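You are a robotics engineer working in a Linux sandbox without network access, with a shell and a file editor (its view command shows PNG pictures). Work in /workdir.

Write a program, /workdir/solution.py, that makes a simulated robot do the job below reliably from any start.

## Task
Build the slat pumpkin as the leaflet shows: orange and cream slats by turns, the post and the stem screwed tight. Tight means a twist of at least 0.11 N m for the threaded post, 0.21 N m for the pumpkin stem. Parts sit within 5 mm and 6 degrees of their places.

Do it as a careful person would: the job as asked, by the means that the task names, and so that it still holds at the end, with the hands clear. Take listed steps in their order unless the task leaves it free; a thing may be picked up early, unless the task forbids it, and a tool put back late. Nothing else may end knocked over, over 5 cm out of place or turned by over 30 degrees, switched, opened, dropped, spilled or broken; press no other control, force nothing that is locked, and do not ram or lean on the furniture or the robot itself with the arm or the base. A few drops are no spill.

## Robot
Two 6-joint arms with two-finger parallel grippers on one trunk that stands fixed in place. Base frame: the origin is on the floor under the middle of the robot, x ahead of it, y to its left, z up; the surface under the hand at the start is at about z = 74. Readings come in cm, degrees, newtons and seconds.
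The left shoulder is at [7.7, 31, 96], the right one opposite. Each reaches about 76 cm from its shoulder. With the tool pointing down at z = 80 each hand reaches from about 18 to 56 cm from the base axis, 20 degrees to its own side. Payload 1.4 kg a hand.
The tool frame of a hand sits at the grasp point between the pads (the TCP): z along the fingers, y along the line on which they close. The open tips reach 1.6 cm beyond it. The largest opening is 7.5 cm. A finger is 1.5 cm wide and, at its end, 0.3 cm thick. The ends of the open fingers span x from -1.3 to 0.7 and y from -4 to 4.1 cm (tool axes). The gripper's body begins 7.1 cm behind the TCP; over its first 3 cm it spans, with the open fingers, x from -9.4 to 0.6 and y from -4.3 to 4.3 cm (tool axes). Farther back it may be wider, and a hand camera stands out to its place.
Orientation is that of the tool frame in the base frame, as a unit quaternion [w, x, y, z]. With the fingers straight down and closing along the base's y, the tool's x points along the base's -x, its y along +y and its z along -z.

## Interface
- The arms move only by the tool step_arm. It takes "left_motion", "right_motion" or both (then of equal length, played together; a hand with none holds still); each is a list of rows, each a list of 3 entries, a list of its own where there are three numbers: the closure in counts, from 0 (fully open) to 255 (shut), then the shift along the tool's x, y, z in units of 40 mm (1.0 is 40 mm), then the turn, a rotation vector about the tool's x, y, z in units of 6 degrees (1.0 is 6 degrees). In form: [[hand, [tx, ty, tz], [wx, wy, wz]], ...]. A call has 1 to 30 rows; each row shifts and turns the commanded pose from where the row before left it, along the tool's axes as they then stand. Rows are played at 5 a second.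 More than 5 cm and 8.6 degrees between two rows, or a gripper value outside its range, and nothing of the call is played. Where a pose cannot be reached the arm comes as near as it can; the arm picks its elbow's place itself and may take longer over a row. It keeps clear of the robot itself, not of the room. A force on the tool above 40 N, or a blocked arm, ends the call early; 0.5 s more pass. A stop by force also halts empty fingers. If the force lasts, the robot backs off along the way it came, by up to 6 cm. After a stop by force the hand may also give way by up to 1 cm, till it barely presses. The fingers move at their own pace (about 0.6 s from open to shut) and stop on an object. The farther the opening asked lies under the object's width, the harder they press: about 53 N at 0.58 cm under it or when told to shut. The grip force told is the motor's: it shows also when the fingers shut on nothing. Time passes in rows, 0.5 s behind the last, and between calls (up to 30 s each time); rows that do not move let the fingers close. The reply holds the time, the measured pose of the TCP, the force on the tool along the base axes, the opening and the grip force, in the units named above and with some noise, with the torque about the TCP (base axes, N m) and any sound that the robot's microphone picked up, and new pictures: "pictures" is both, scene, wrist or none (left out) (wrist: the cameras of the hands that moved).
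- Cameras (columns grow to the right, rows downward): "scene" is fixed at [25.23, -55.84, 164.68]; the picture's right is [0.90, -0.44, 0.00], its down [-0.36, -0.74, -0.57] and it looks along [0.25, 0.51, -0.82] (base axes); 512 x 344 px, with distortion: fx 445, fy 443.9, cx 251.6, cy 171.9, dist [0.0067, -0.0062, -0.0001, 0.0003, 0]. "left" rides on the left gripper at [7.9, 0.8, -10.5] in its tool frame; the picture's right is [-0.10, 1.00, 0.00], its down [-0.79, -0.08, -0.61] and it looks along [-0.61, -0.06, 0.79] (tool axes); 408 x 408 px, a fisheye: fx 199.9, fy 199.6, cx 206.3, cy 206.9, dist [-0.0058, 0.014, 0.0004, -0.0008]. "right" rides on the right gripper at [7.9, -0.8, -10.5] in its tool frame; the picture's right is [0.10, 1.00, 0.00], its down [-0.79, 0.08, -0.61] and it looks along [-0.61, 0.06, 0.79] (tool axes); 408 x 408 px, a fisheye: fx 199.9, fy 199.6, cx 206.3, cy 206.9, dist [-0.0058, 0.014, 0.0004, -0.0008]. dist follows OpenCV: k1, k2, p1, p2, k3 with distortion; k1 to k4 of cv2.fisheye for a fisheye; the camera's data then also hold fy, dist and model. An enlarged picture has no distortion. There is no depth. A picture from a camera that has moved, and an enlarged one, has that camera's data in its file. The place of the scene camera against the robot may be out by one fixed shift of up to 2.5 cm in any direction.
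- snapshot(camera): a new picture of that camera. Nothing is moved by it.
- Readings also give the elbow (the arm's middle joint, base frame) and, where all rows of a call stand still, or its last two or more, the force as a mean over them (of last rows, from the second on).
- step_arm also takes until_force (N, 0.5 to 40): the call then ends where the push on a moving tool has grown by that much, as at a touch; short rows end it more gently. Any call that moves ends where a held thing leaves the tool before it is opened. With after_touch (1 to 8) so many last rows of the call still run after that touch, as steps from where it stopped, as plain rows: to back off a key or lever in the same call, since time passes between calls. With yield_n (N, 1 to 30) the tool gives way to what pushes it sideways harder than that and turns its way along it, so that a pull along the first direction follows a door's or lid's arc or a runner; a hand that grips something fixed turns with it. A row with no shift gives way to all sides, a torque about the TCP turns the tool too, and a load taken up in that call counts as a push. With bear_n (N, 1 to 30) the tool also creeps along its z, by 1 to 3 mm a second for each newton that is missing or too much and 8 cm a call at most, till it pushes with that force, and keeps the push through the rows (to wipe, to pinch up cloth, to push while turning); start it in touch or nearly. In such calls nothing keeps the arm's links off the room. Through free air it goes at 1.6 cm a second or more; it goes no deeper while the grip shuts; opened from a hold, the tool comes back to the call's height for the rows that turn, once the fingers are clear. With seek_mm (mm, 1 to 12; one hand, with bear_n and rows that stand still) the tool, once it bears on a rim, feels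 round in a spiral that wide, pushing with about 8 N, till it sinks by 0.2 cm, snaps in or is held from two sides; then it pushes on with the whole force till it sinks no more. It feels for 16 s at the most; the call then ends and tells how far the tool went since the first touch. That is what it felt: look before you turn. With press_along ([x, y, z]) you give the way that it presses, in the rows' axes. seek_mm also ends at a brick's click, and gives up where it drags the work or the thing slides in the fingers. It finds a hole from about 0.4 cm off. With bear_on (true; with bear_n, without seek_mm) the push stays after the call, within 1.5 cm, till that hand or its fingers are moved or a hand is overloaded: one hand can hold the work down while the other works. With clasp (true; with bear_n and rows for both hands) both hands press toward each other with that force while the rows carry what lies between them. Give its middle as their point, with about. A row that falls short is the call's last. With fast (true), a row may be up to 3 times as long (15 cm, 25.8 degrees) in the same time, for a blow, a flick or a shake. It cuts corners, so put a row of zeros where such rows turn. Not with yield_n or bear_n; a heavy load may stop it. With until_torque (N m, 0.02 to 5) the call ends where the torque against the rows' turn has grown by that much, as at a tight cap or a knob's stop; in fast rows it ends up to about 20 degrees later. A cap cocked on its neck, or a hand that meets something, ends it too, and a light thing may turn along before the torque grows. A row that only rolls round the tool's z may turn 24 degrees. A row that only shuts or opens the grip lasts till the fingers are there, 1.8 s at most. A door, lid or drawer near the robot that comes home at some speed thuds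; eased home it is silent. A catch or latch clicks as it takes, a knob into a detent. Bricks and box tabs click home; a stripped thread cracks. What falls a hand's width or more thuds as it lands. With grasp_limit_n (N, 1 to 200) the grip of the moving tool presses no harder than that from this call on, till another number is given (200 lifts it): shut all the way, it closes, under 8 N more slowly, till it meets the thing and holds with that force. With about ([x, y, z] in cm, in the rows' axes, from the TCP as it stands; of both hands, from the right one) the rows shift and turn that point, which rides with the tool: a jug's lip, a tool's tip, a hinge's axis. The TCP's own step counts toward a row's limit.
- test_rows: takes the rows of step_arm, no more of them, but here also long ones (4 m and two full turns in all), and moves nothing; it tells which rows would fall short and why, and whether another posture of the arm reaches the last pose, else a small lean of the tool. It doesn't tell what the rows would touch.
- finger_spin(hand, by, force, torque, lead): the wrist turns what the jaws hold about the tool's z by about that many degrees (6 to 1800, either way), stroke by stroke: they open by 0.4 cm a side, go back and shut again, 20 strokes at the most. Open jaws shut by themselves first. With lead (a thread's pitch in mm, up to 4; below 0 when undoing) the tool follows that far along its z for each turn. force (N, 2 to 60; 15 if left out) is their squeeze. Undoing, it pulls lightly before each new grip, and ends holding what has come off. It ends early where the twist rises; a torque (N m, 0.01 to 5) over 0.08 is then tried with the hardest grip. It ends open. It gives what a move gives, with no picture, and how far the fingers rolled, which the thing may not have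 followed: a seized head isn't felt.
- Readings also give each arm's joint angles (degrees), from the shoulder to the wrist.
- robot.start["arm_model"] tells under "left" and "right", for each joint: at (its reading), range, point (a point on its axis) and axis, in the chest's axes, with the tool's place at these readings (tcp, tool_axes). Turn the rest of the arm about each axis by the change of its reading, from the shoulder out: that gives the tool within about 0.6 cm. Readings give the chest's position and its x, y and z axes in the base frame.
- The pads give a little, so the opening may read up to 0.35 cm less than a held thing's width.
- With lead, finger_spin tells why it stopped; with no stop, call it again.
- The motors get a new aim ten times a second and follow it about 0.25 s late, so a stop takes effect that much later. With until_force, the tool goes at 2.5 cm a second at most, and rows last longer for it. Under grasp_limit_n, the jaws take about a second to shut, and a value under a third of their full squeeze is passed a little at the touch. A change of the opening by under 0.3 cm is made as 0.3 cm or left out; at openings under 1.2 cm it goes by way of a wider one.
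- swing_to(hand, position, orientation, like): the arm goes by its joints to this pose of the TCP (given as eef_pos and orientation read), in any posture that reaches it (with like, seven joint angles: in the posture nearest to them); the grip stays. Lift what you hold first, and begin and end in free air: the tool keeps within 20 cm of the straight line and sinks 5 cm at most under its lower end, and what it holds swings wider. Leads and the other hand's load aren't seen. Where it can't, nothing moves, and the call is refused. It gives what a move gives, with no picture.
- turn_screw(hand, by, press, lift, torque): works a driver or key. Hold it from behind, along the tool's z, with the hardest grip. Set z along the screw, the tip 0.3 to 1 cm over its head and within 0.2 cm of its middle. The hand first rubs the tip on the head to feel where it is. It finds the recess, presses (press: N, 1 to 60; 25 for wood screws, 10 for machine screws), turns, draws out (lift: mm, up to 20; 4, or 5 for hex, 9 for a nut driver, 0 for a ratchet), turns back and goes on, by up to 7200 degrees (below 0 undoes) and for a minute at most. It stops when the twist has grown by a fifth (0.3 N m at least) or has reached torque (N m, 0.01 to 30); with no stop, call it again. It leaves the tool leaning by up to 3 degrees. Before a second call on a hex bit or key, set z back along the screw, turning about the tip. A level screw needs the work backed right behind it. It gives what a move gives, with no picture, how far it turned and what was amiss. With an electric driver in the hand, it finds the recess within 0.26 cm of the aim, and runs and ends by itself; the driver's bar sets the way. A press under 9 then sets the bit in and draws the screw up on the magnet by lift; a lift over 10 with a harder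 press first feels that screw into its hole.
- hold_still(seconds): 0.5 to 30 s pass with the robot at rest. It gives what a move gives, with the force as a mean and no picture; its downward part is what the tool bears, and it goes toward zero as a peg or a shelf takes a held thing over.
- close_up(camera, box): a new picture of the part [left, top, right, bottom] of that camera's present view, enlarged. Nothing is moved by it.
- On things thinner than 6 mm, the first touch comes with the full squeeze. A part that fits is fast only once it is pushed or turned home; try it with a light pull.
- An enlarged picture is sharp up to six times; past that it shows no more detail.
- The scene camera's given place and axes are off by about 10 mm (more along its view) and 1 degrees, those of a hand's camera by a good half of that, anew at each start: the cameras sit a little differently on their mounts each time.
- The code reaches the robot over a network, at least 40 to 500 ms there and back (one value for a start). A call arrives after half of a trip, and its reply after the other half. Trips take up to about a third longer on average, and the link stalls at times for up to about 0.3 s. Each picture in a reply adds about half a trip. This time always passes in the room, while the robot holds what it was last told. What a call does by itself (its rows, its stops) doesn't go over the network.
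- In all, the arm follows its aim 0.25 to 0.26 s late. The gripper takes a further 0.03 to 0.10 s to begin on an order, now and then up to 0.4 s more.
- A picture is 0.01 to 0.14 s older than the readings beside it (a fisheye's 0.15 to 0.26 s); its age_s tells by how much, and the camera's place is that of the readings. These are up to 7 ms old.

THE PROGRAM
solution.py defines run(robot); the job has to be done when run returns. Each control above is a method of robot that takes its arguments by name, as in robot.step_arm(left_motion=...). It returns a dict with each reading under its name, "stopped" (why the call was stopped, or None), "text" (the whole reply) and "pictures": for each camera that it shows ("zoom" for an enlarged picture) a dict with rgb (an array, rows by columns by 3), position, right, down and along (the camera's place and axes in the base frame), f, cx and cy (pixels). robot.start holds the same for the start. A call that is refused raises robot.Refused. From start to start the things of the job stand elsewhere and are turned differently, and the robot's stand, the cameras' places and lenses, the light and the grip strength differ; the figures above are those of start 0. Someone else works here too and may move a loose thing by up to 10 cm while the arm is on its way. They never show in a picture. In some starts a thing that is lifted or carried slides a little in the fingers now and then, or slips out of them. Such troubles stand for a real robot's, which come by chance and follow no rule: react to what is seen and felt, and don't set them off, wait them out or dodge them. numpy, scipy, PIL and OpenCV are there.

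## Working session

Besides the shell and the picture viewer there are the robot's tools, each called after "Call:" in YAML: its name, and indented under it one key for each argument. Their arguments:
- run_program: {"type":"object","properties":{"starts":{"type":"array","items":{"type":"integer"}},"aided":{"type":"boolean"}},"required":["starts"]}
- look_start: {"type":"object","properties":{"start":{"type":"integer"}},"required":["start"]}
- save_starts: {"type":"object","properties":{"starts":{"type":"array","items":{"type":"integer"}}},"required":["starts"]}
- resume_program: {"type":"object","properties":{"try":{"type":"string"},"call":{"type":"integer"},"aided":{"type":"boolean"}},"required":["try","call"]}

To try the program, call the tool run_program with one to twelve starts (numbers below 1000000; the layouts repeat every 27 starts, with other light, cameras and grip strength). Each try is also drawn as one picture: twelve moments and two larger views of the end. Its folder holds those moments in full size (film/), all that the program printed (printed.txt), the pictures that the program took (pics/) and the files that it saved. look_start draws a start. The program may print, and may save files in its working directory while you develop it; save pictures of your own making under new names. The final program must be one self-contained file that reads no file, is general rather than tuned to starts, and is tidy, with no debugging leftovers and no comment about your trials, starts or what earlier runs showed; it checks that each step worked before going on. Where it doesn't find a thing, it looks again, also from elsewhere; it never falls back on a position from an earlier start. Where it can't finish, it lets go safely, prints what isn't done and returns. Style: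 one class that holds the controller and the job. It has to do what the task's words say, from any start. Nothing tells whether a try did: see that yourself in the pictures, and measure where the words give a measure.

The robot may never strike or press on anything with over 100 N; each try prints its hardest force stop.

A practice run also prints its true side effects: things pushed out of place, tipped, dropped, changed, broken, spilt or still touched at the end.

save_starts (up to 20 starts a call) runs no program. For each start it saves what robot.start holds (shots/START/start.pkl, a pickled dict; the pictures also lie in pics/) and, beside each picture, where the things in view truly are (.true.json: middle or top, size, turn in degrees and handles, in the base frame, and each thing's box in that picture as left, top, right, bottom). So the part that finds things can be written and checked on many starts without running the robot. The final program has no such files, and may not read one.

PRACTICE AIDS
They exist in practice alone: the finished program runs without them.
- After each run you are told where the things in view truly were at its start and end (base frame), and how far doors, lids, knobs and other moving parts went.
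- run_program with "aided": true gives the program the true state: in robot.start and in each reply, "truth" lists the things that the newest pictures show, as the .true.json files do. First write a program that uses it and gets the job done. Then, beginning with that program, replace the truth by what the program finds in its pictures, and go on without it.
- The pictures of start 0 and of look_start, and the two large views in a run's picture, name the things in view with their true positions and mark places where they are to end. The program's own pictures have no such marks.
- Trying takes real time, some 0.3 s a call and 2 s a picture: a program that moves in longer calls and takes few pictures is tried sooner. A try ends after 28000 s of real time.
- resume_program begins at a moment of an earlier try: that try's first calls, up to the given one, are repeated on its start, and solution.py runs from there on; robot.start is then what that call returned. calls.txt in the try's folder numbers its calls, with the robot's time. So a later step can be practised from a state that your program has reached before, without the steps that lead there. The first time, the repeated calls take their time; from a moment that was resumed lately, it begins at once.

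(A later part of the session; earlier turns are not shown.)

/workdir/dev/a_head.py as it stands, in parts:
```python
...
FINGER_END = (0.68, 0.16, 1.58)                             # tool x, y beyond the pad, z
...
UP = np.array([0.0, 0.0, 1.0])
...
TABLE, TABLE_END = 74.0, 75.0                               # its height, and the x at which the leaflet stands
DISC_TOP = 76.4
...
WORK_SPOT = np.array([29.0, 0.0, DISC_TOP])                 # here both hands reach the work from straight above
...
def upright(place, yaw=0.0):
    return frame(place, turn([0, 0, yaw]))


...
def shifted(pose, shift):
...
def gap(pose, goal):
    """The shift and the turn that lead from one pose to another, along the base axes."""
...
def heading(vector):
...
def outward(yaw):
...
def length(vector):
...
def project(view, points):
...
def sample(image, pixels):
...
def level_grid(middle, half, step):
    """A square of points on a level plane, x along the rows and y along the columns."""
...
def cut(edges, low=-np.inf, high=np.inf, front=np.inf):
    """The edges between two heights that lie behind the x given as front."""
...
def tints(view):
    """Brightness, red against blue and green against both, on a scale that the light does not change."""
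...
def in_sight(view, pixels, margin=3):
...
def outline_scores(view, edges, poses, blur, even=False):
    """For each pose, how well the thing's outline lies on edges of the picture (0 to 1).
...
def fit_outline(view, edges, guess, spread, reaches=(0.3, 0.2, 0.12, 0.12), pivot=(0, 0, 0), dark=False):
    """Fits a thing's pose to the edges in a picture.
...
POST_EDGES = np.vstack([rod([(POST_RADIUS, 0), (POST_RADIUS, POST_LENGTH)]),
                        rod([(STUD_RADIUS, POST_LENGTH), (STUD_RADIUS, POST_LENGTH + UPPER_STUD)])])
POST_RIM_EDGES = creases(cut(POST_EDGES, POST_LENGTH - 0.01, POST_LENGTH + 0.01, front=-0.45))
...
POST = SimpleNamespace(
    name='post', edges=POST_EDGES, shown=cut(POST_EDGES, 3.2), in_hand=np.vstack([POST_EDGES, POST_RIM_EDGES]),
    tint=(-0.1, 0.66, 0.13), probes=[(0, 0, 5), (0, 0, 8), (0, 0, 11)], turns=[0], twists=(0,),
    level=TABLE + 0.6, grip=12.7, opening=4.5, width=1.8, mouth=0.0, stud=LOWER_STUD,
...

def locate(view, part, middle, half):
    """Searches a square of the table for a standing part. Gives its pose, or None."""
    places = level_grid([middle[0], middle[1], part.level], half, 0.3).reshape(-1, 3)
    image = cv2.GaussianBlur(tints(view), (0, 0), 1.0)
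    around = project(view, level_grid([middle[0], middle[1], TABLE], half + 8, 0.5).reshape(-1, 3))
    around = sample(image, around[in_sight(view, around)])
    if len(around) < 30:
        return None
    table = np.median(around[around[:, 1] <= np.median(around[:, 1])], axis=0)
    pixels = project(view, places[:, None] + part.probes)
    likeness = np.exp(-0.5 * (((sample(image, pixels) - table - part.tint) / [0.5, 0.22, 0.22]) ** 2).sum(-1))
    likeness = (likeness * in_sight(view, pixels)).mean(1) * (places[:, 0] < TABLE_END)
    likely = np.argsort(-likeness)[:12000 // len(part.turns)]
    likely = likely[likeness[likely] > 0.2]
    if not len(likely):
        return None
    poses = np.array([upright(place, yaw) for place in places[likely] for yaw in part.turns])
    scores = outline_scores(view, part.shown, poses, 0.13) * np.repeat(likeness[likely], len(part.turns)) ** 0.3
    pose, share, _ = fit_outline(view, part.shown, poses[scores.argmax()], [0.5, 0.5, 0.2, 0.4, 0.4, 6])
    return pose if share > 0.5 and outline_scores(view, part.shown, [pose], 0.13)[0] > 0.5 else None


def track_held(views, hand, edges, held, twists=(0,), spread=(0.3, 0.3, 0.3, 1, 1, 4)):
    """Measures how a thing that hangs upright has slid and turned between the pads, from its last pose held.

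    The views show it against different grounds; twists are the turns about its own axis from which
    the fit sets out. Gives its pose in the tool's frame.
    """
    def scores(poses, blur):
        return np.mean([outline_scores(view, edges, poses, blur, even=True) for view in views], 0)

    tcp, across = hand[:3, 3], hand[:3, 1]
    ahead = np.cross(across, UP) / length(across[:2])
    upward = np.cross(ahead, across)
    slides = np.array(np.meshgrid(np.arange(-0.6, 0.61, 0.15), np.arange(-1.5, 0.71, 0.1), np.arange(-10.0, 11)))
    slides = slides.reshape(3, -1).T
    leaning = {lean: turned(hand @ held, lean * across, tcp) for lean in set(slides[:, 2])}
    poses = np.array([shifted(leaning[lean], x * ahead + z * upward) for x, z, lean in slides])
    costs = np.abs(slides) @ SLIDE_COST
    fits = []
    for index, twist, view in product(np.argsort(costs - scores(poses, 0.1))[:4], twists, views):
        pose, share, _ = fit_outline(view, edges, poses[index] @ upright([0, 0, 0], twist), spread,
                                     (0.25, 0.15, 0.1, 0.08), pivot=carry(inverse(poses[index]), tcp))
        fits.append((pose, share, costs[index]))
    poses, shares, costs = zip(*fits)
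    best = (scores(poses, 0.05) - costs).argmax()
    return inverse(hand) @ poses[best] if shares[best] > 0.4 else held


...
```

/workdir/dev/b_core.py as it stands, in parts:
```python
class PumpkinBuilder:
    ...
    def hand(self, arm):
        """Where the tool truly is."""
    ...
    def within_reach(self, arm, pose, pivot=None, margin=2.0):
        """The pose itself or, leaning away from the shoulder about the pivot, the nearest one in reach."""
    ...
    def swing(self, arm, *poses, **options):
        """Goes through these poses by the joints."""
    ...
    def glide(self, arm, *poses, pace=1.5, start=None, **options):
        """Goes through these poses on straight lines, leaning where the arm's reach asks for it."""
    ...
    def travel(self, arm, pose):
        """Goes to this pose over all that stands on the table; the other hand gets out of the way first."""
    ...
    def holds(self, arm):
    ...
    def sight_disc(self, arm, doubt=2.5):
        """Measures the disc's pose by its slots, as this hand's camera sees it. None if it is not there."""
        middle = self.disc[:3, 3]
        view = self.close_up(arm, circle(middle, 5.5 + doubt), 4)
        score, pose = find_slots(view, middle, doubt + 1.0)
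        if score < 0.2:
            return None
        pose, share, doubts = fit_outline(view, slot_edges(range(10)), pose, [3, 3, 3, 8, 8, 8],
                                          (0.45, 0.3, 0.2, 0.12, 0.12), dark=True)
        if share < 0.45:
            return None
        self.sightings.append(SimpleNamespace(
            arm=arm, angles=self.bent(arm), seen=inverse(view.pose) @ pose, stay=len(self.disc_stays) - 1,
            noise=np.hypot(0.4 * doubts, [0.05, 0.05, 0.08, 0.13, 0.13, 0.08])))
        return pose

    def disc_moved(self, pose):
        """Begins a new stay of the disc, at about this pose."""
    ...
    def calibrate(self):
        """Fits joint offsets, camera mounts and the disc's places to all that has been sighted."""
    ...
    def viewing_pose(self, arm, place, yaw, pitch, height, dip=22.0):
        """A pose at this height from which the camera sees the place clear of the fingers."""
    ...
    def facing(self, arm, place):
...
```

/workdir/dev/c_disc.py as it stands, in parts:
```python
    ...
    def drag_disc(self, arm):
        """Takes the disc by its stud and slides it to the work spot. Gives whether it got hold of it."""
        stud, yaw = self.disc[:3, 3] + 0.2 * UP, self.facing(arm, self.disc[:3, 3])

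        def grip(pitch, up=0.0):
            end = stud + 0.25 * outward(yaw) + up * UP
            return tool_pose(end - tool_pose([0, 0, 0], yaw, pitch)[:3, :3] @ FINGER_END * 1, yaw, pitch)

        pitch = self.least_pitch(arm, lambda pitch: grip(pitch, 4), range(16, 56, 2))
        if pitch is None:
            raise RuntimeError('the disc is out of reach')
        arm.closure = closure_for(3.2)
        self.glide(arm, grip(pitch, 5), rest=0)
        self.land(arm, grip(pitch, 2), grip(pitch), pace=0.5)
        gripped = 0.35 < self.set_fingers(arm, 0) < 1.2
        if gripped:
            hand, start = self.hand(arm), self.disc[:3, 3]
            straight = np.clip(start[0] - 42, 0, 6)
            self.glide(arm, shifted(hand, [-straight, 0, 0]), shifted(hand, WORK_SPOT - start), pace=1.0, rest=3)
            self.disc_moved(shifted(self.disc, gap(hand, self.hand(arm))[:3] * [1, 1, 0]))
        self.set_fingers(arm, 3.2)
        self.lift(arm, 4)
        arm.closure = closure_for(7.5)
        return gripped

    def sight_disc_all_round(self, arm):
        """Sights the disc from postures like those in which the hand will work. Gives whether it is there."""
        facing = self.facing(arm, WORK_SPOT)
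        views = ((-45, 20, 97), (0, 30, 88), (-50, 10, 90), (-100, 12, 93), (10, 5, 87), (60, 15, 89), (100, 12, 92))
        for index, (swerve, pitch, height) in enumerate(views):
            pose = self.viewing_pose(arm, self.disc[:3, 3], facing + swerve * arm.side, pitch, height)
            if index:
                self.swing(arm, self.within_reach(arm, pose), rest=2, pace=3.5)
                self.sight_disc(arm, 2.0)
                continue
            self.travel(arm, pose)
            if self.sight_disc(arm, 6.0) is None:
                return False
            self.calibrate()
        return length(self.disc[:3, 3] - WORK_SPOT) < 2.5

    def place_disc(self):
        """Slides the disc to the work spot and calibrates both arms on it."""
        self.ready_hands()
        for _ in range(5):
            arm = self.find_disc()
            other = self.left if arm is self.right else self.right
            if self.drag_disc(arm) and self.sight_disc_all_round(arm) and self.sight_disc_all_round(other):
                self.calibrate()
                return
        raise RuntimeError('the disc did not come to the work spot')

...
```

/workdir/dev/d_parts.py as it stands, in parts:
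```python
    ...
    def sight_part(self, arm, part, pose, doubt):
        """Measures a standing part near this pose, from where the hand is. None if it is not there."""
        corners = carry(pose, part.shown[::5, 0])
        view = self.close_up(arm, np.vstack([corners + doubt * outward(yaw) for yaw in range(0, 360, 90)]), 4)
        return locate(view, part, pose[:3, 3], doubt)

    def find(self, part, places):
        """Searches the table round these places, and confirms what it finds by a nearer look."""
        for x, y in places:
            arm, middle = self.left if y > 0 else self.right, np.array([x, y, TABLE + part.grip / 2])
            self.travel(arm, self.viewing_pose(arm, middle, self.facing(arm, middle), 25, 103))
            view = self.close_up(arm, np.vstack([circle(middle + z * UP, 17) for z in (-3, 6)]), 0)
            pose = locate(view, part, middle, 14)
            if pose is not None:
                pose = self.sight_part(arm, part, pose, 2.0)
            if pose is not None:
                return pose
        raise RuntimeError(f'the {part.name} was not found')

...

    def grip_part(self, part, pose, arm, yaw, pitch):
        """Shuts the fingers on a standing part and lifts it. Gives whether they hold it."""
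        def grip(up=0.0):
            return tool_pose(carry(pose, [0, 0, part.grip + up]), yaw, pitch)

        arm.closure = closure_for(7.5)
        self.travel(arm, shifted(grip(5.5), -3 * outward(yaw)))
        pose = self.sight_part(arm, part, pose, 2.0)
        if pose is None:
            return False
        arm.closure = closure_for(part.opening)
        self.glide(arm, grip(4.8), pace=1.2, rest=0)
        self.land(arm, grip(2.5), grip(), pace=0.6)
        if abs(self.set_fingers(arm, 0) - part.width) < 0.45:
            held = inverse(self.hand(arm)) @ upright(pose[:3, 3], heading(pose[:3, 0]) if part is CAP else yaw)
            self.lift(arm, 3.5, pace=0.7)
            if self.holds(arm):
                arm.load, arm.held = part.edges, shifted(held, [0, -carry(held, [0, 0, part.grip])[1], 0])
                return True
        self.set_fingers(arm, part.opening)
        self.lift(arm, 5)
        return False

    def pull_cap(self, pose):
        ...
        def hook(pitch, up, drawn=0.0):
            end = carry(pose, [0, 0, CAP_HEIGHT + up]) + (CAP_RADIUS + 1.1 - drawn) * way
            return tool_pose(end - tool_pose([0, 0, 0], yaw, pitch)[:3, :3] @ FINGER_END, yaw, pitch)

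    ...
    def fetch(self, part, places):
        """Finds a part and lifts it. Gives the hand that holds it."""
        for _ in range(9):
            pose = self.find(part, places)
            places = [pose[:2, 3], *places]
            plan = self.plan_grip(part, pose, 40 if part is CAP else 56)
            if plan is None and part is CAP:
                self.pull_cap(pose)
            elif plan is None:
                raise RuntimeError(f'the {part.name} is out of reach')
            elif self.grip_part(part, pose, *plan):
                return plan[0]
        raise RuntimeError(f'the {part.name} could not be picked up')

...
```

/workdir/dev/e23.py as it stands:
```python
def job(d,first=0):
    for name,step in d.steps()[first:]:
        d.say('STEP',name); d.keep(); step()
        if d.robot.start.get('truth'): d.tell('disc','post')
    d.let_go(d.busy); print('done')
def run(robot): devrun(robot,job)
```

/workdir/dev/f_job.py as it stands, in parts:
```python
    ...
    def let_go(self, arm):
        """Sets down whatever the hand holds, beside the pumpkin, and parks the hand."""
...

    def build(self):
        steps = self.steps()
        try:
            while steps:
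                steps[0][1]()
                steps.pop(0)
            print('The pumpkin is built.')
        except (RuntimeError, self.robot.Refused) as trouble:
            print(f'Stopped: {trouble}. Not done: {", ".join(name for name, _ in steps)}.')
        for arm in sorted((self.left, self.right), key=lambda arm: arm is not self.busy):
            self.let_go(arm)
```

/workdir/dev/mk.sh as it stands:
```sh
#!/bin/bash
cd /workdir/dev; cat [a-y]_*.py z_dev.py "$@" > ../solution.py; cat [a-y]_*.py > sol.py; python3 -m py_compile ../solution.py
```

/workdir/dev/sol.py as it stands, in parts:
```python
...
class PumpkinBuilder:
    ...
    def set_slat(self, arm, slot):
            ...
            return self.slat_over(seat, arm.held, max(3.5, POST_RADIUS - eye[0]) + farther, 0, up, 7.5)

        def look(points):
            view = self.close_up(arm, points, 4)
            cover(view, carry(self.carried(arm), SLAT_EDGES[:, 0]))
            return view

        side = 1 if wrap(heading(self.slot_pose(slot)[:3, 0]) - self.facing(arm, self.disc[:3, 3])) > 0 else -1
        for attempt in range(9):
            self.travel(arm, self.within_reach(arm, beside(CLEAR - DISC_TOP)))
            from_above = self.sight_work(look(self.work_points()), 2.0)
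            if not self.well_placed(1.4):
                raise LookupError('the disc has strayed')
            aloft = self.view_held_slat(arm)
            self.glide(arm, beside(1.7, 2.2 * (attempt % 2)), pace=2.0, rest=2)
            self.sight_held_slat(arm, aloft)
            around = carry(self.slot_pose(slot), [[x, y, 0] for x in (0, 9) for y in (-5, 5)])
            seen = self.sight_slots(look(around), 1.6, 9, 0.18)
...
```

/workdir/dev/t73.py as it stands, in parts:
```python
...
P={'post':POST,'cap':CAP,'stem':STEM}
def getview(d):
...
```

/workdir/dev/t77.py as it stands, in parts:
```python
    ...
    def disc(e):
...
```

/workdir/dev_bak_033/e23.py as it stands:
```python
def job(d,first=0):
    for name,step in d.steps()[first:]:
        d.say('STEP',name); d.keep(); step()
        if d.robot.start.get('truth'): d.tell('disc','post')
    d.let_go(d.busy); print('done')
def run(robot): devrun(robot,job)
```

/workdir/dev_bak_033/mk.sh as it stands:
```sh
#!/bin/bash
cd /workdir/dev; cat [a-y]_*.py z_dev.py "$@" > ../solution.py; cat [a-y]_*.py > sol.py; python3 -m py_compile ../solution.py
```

View /workdir/m1.png

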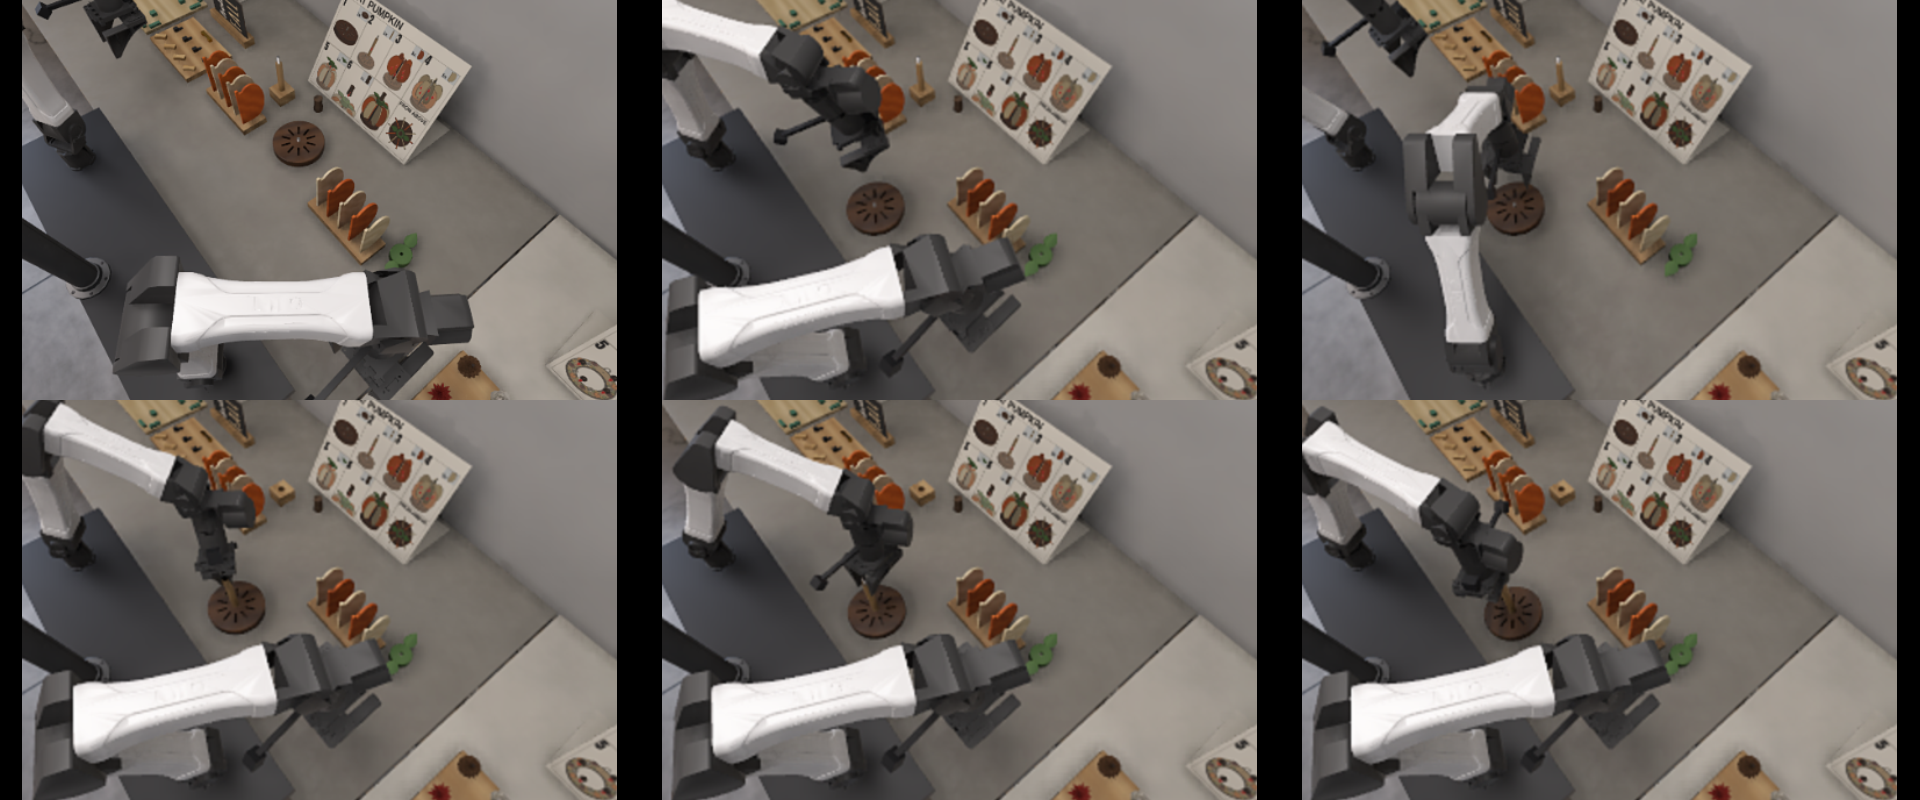

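```bash
cd /workdir/dev && grep -h "PICKED.*False\|GRIP.*False\|left the tool" ../runs/03*/out.txt | grep -v 'post left -10 30' | cut -c1-160; python3 - <<'E'
import re
s=open('a_head.py').read()
old=s[s.index("def locate("):s.index("def track_held(")]
new='''def locate(view, part, middle, half, least):
    """Searches a square of the table for a standing part, by its tint and then by its outline.

    Gives its pose, or None where the outline scores less than least.
    """
    places = level_grid([middle[0], middle[1], part.level], half, min(0.3, half / 10)).reshape(-1, 3)
    image = cv2.GaussianBlur(tints(view), (0, 0), 1.0)
    around = project(view, level_grid([middle[0], middle[1], TABLE], half + 8, 0.5).reshape(-1, 3))
    around = sample(image, around[in_sight(view, around)])
    if len(around) < 30:
        return None
    table = np.median(around[around[:, 1] <= np.median(around[:, 1])], axis=0)
    pixels = project(view, places[:, None] + part.probes)
    likeness = np.exp(-0.5 * (((sample(image, pixels) - table - part.tint) / [0.5, 0.22, 0.22]) ** 2).sum(-1))
    likeness = (likeness * in_sight(view, pixels)).mean(1) * (places[:, 0] < TABLE_END)
    likely = np.argsort(-likeness)[:12000 // len(part.turns)]
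    likely = likely[likeness[likely] > 0.2]
    if not len(likely):
        return None
    poses = np.array([upright(place, yaw) for place in places[likely] for yaw in part.turns])
    weights = np.repeat(likeness[likely], len(part.turns)) ** 0.3
    best = np.argsort(-weights * outline_scores(view, part.shown, poses, 0.13, even=True))[:8]
    poses, shares, _ = zip(*[fit_outline(view, part.shown, pose, [0.5, 0.5, 0.2, 0.4, 0.4, 6]) for pose in poses[best]])
    scores = outline_scores(view, part.shown, poses, 0.1, even=True)
    index = (scores * weights[best]).argmax()
    return poses[index] if shares[index] > 0.45 and scores[index] > least else None


'''
s=s.replace(old,new)
s=s.replace("name='post', edges=POST_EDGES, shown=cut(POST_EDGES, 3.2), in_hand=np.vstack([POST_EDGES, POST_RIM_EDGES]),\n    tint","name='post', edges=POST_EDGES, shown=np.vstack([cut(POST_EDGES, 3.2), POST_RIM_EDGES]),\n    in_hand=np.vstack([POST_EDGES, POST_RIM_EDGES]),\n    tint")
open('a_head.py','w').write(s)

s=open('d_parts.py').read()
s=s.replace("return locate(view, part, pose[:3, 3], doubt)","return locate(view, part, pose[:3, 3], doubt, 0.5)")
s=s.replace('''    def find(self, part, places):
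        """Searches the table round these places, and confirms what it finds by a nearer look."""
        for x, y in places:
            arm, middle = self.left if y > 0 else self.right, np.array([x, y, TABLE + part.grip / 2])
            self.travel(arm, self.viewing_pose(arm, middle, self.facing(arm, middle), 25, 103))
''','''    def find(self, part, places, swerves):
        """Searches the table round these places, and confirms what it finds by a nearer look."""
        for swerve, (x, y) in product(swerves, places):
            arm, middle = self.left if y > 0 else self.right, np.array([x, y, TABLE + part.grip / 2])
            self.travel(arm, self.viewing_pose(arm, middle, self.facing(arm, middle) + swerve, 25, 103))
''')
s=s.replace("pose = locate(view, part, middle, 14)","pose = locate(view, part, middle, 14, 0.33)")
s=s.replace('''    def grip_part(self, part, pose, arm, yaw, pitch):
        """Shuts the fingers on a standing part and lifts it. Gives whether they hold it."""''','''    def grip_part(self, part, pose, arm, yaw, pitch):
        """Shuts the fingers on a standing part and lifts it. Gives whether they hold it."""''')
s=s.replace('''        self.travel(arm, shifted(grip(5.5), -3 * outward(yaw)))
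        pose = self.sight_part(arm, part, pose, 2.0)
        if pose is None:
            return False
''','''        self.travel(arm, shifted(grip(5.5), -3 * outward(yaw)))
        seen = self.sight_part(arm, part, pose, 2.0)
        if seen is None:
            self.glide(arm, shifted(grip(8), -4 * outward(yaw + 35)), rest=2)
            seen = self.sight_part(arm, part, pose, 2.0)
        if seen is None:
            return False
        pose = seen
''')
s=s.replace('''        for _ in range(9):
            pose = self.find(part, places)
''','''        for attempt in range(9):
            pose = self.find(part, places, np.roll([0, 25, -25], attempt // 3))
''')
open('d_parts.py','w').write(s)

s=open('b_core.py').read()
s=s.replace('''        if share < 0.45:
            return None
        self.sightings.append(''','''        if share < 0.45:
            return None
        if length(pose[:2, 3] - middle[:2]) > 2.8:
            self.disc_moved(upright([*pose[:2, 3], DISC_TOP], heading(pose[:3, 0])))
        self.sightings.append(''')
open('b_core.py','w').write(s)

s=open('c_disc.py').read()
s=s.replace('''to the work spot. Gives whether it got hold of it."""''','''to the work spot. Gives whether it kept hold of it."""''')
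s=s.replace("end = stud + 0.25 * outward(yaw) + up * UP","end = stud - 0.2 * outward(yaw) + up * UP").replace("@ FINGER_END * 1,","@ FINGER_END,")
s=s.replace('''            self.disc_moved(shifted(self.disc, gap(hand, self.hand(arm))[:3] * [1, 1, 0]))
''','''            self.disc_moved(shifted(self.disc, gap(hand, self.hand(arm))[:3] * [1, 1, 0]))
            gripped = self.holds(arm)
''')
old=s[s.index("        for index, (swerve, pitch, height) in enumerate(views):"):s.index("    def place_disc(")]
new='''        seen = 0
        for swerve, pitch, height in views:
            pose = self.viewing_pose(arm, self.disc[:3, 3], facing + swerve * arm.side, pitch, height)
            if seen:
                self.swing(arm, self.within_reach(arm, pose), rest=2, pace=3.5)
            else:
                self.travel(arm, pose)
            seen += self.sight_disc(arm, 2.0 if seen else 6.0) is not None
            if seen == 1:
                self.calibrate()
            if not seen or length(self.disc[:3, 3] - WORK_SPOT) > 2.8:
                return False
        return seen >= 5

'''
s=s.replace(old,new)
open('c_disc.py','w').write(s)
E
./mk.sh e23.py; cat > t78.py <<'E'
from t73 import *
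from multiprocessing import Pool
def job(d):
    rng=np.random.default_rng(d['n']+7); view=getview(d)
    half=2 if d['kind']=='near' else 14
    mid=d['pose'][:3,3]+np.r_[rng.uniform(-1,1,2)*(1.2 if half==2 else 6),0]
    r=locate(view,P[d['part']],mid,half,0.0)
    return (d['part'],d['kind'],d['r'],d['n'],None if r is None else np.array([length(r[:2,3]-d['pose'][:2,3]),outline_scores(view,P[d['part']].shown,[r],0.1,True)[0]]))
with Pool(2) as p: res=p.map(job,data)
print([r for r in res if r[4] is None or r[4][0]>0.5])
for name in P:
    print(name,sorted([round(float(r[4][1]),2) for r in res if r[0]==name and r[1]=='near' and r[4] is not None])[:10])
E
python3 t78.py | cut -c1-900
```

```text
[723 1374] GRIP stem left -18 40 7.46 False
[663 1136] GRIP stem left -11 42 7.45 False
[42 72]    > stopped in row 3 (left hand): the held thing left the tool; the commanded pose is now the measured one
[('post', 'near', '035_start26', 73, array([0.51, 0.63])), ('stem', 'near', '037_start38', 663, None)]
post [0.6, 0.61, 0.62, 0.62, 0.62, 0.63, 0.64, 0.64, 0.65, 0.65]
cap [0.67, 0.68, 0.68, 0.68, 0.69, 0.69, 0.69, 0.69, 0.7, 0.7]
stem [0.7, 0.73, 0.83, 0.88, 0.88, 0.91, 0.92, 0.93, 0.93, 0.93]
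```

```bash
cd /workdir/dev && python3 t46.py 037_start27 037_start38 037_start40 037_start41 037_start42 037_start47 | cut -c1-170 | head -90; grep -h "FINDWORK\|MOVE\|PULL" ../runs/037*/out.txt | cut -c1-100 | head -40
```

```text
27 269 l -144 h  0.06 -0.06 pk 2 land -0.16  0.03 -0.30 st 2 -0.04  0.34 -0.56 end  0.11  0.10 -1.28 d0.2 
27 307 l  -72 h  0.04 -0.06 pk 1 land -0.05 -0.29  0.16 st 6  0.22  0.43  0.08 end  1.18 -0.21  0.03 d0.1 FAIL
27 328 l  -72 h -0.03  0.01 pk 2 land -0.19 -0.21  0.13 st 1 -0.12  0.25 -0.10 end  0.05  0.17 -1.27 d0.1 
27 366 l    0 h  0.05 -0.04 pk 2 land -0.08 -0.29  0.14 st 4  0.16  0.90 -0.29 end  0.04  0.54 -1.12 d0.5 
27 400 r   73 h  0.03  0.11 pk 1 land -0.06 -0.24 -0.03 st 1 -0.14  0.04 -0.28 end  0.09 -0.08 -1.28 d0.0 
27 435 r  146 h -0.02  0.08 pk 1 land -0.17 -0.16  0.09 st 3 -0.20  0.76 -0.38 end  0.00  0.28 -1.21 d0.3 
27 487 r    1 h  0.11  0.14 pk 2 land -0.18 -0.14  0.29 st 2  0.08  0.27 -0.38 end  0.01  0.06 -1.02 d0.0 
27 523 r   72 h  0.03  0.18 pk 1 land -0.14 -0.28  0.09 st 4  0.05  0.41 -0.12 end  0.07 -0.13 -1.28 d0.0 
27 561 r  144 h  0.01  0.15 pk 1 land -0.14 -0.28  0.05 st 6 -0.18  1.20 -0.44 end -0.06  0.54 -1.24 d0.6 
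27 600 l -142 h  0.10 -0.09 pk 1 land -0.11 -0.28  0.13 st 6  0.15  1.14 -0.33 end  0.02  0.66 -1.23 d0.4 
27 640 l  -72 h  0.01 -0.06 pk 2 land -0.31 -0.28  0.12 st 6  0.03  0.41 -0.15 end -0.07 -0.00 -1.28 d0.0 
38 260 l -137 h  0.16 -0.07 pk 1 land -0.18 -0.31  0.21 st 6 -0.44  0.44  0.13 end -0.09 -0.02 -1.01 d0.1 
38 295 l  -64 h  0.11 -0.04 pk 1 land -0.07 -0.07  0.10 st 3  0.04  0.51  0.01 end  0.05  0.26 -1.36 d0.0 
38 332 l    8 h  0.11 -0.02 pk 1 land -0.20 -0.28  0.14 st 5  0.20  1.23 -0.55 end  0.52  0.94 -1.17 d1.2 
38 370 r   80 h  0.03  0.05 pk 1 land -0.10 -0.29  0.12 st 5  0.23  0.57  0.03 end -0.08  0.04 -1.27 d0.0 
38 409 r  152 h  0.05 -0.04 pk 2 land -0.10 -0.16  0.03 st 5  0.07  1.22 -0.60 end  0.07  0.75 -1.32 d0.6 
38 465 r    0 h -0.00 -0.06 pk 2 land -0.24 -0.35  0.08 st 6  0.02  0.51 -0.09 end -0.02  0.05 -1.26 d0.0 
38 501 r   72 h  0.01 -0.07 pk 1 land -0.06 -0.10  0.10 st 4  0.18  0.54  0.03 end -0.05  0.11 -1.29 d0.0 
38 541 r  144 h -0.01 -0.11 pk 3 land -0.14 -0.21  0.25 st 4 -0.08  0.83 -0.25 end -0.11  0.48 -1.07 d0.4 
38 582 l -143 h  0.17 -0.06 pk 2 land -0.18 -0.15  0.13 st 6 -0.28  1.10 -0.27 end -0.09  0.46 -1.22 d0.3 
38 617 l  -73 h  0.13 -0.02 pk 2 land -0.10 -0.06  0.07 st 1 -0.12  0.25 -0.07 end  0.05 -0.01 -1.30 d0.0 
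40 302 l -144 h  0.06 -0.00 pk 2 land -0.14  0.05 -0.50 st 6 -0.11  0.61 -0.68 end  0.01  0.10 -1.27 d0.1 
40 337 l  -73 h -0.05 -0.04 pk 1 land -0.22 -0.23  0.14 st 3 -0.02  0.36 -0.15 end  0.27  0.25 -1.24 d0.3 
40 375 l   -1 h  0.01 -0.05 pk 2 land -0.08 -0.18  0.12 st 4  0.18  0.97 -0.29 end  0.09  0.57 -1.14 d0.5 
40 416 r   72 h  0.02  0.00 pk 2 land -0.31 -0.06 -0.12 st 6 -0.07  0.49 -0.23 end  0.06  0.14 -1.23 d0.1 
40 454 r  145 h  0.02  0.08 pk 2 land -0.19 -0.01 -0.32 st 4 -0.02  0.44 -0.54 end -0.02  0.04 -1.19 d0.0 
40 510 r    1 h  0.03  0.03 pk 3 land -0.15 -0.35  0.16 st 4  0.08  0.51 -0.10 end  0.05  0.27 -1.17 d0.2 
40 547 r   71 h -0.02  0.06 pk 1 land -0.12 -0.30  0.14 st 5  0.13  0.59  0.07 end  0.02  0.05 -1.19 d0.0 
40 595 r  143 h -0.03  0.03 pk 6 land  0.05 -0.29  0.08 st 6  0.11  0.56 -0.10 end  0.00  0.06 -1.27 d0.1 
40 635 l -145 h  0.12 -0.07 pk 2 land -0.07 -0.22  0.09 st 5 -0.02  0.54 -0.06 end  0.02  0.22 -1.26 d0.1 
40 671 l  -74 h  0.04 -0.09 pk 2 land -0.19 -0.17  0.20 st 2 -0.04  0.24  0.16 end -0.02  0.03 -1.23 d0.0 
41 287 l -144 h  0.10  0.01 pk 2 land -0.11 -0.18  0.10 st 4 -0.15  0.57 -0.04 end  0.17  0.10 -1.21 d0.2 
41 322 l  -73 h  0.08 -0.02 pk 1 land -0.09 -0.25  0.10 st 3  0.09  0.40 -0.05 end  0.13  0.19 -1.28 d0.2 
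41 357 l   -2 h  0.06 -0.05 pk 1 land -0.29 -0.23  0.10 st 3 -0.04  0.41 -0.19 end  0.09  0.15 -1.22 d0.2 
41 391 r   71 h  0.03  0.01 pk 1 land -0.10 -0.19  0.15 st 1 -0.14  0.09 -0.12 end  0.01 -0.06 -1.25 d0.0 
41 427 r  143 h  0.05 -0.04 pk 1 land -0.33 -0.22  0.08 st 4 -0.28  0.85 -0.35 end  0.00  0.49 -1.27 d0.4 
41 480 r    0 h  0.03  0.05 pk 1 land -0.29 -0.26  0.16 st 5 -0.04  0.50 -0.03 end -0.03  0.06 -1.18 d0.0 
41 517 r   71 h  0.05 -0.01 pk 2 land -0.09 -0.13  0.13 st 3  0.11  0.48  0.04 end  0.03  0.03 -1.24 d0.0 
41 556 r  143 h -0.04  0.16 pk 2 land -0.17 -0.23  0.24 st 5 -0.13  0.91 -0.30 end  0.00  0.49 -1.07 d0.4 
41 595 l -143 h  0.08  0.02 pk 1 land -0.26 -0.29  0.02 st 6 -0.26  1.07 -0.36 end  0.02  0.50 -1.31 d0.4 
41 630 l  -73 h  0.11 -0.04 pk 1 land -0.05 -0.11 -0.17 st 3  0.03  0.16 -0.38 end  0.07 -0.08 -1.32 d0.0 
42 283 l -136 h  0.85 -0.57 pk 3 land -0.22  0.04 -0.38 st 3  0.03  0.37 -0.63 end  0.01  0.27 -1.34 d0.1 
42 318 l  -64 h  0.00 -0.16 pk 2 land -0.10 -0.11 -0.16 st 1 -0.06  0.20 -0.31 end -0.07  0.11 -1.30 d0.1 
42 354 l    8 h  0.13 -0.24 pk 2 land -0.11 -0.17  0.12 st 2  0.03  0.28 -0.07 end  0.07  0.30 -1.07 d0.4 
42 390 r   81 h -0.02  0.00 pk 2 land -0.27 -0.15  0.10 st 1 -0.12  0.25 -0.30 end  0.08  0.08 -1.26 d0.2 
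42 442 r  144 h  0.06  0.02 pk 1 land -0.18 -0.21  0.04 st 5 -0.01  0.97 -0.46 end -0.01  0.66 -1.27 d0.6 
42 494 r    0 h  0.56 -0.57 pk 1 land -0.16 -0.28 -0.02 st 4 -0.04  0.26 -0.23 end  0.17 -0.11 -1.31 d0.0 
42 534 r   72 h  0.03 -0.07 pk 4 land -0.05 -0.27  0.08 st 2  0.04  0.20 -0.30 end  0.01  0.01 -1.30 d0.1 
42 570 r  144 h  0.51 -0.30 pk 2 land -0.27 -0.15  0.10 st 2 -0.11  0.41 -0.42 end -0.07  0.09 -1.22 d0.1 
42 607 l -144 h  0.67 -0.69 pk 1 land -0.06 -0.14  0.05 st 4  0.21  0.89 -0.43 end  0.08  0.58 -1.35 d0.3 
42 655 l  -73 h  0.14 -0.34 pk 6 land -0.06  0.03 -0.37 st 6  0.11  0.54 -0.57 end -0.09  0.19 -1.38 d0.1 
47 274 l -143 h  0.03 -0.05 pk 1 land -0.17 -0.24  0.10 st 5 -0.02  1.03 -0.32 end  0.01  0.61 -1.25 d0.4 
47 316 l  -73 h -0.00  0.01 pk 4 land -0.31 -0.18  0.15 st 4  0.08  0.97 -0.21 end  0.07  0.56 -1.26 d0.3 
47 351 l   -2 h -0.04  0.21 pk 1 land -0.07 -0.21  0.25 st 3  0.01  0.51 -0.21 end -0.06  0.23 -1.01 d0.2 
47 390 r   71 h  0.05  0.05 pk 1 land -0.13 -0.28  0.13 st 6  0.24  1.21 -0.22 end  0.23  0.81 -1.27 d0.6 
47 443 r  144 h  0.06 -0.04 pk 2 land -0.12 -0.16  0.07 st 4 -0.08  1.03 -0.30 end  0.05  0.60 -1.25 d0.4 
47 499 r    0 h  0.04  0.06 pk 4 land -0.14 -0.09 -0.14 st 2 -0.02  0.10 -0.36 end -0.03 -0.06 -1.19 d0.0 
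47 537 r   72 h  0.27 -0.44 pk 1 land -0.18 -0.34  0.03 st 6  0.03  0.42 -0.09 end  0.12 -0.07 -1.44 d0.0 
47 575 r  144 h  0.09 -0.07 pk 1 land -0.24 -0.24  0.05 st 6 -0.34  1.27 -0.45 end -0.02  0.72 -1.29 d0.6 
47 613 l -142 h  0.62 -0.48 pk 1 land -0.28 -0.32  0.11 st 5 -0.17  0.88 -0.29 end  0.01  0.46 -1.28 d0.3 
47 650 l  -72 h -0.03  0.00 pk 1 land -0.04 -0.30  0.16 st 5  0.20  0.62  0.04 end  0.04  0.09 -1.28 d0.0 
[224 398] MOVE left [28.41 -0.35] 20 by 16
[239 420] MOVED [29.55  0.05] 36
[443 712] MOVE right [29.   -0.04] 39 by 33
[457 736] MOVED [29.68 -0.26] 73
[417 738] MOVE right [28.82  0.29] 10 by 26
[431 763] MOVED [29.53 -0.14] 36
[253 530] MOVE left [28.62 -0.04] 25 by 11
[268 556] MOVED [29.99  0.42] 36
[462 902] MOVE right [29.87  0.58] 37 by 35
[476 931] MOVED [30.05 -0.36] 73
[683 1306] PULL [67.72 -6.9  73.72]
[694 1334] PULL [63.35 -8.27 73.79]
[240 426] MOVE left [28.7 -0.1] 20 by 16
[255 448] MOVED [29.8   0.23] 36
[435 704] MOVE right [29.32 -0.35] 37 by 35
[449 728] MOVED [29.66 -0.36] 72
[397 650] MOVE right [28.71  0.34] 9 by -9
[411 670] MOVED [29.6  -0.14] 0
[450 725] MOVE right [29.27 -0.64] 1 by 35
[464 748] MOVED [29.64 -0.23] 36
[397 660] MOVE right [27.74  0.93] 1 by -1
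[411 680] MOVED [29.66 -0.05] 0
[451 736] MOVE right [29.45 -0.39] 2 by 34
[465 760] MOVED [29.75 -0.33] 36
```

```bash
cd /workdir/dev && python3 - <<'E'
s=open('f_job.py').read()
old=s[s.index("    def build(self):"):]
new='''    def build(self):
        steps, troubles = self.steps(), (RuntimeError, LookupError, ValueError, self.robot.Refused)
        try:
            while steps:
                steps[0][1]()
                steps.pop(0)
            print('The pumpkin is built.')
        except troubles as trouble:
            print(f'Stopped: {trouble}. Not done: {", ".join(name for name, _ in steps)}.')
        for arm in sorted((self.left, self.right), key=lambda arm: arm is not self.busy):
            try:
                self.let_go(arm)
            except troubles as trouble:
                print(f'The {arm.name} hand could not be parked: {trouble}.')
'''
s=s.replace(old,new)
open('f_job.py','w').write(s)
E
./mk.sh e23.py; cp -r /workdir/dev /workdir/dev_bak_038; rm -f /workdir/dev_bak_038/*.pkl; df -h /workdir | tail -1
```

```text
/dev/vda        252G   12G   70G  15% /
```

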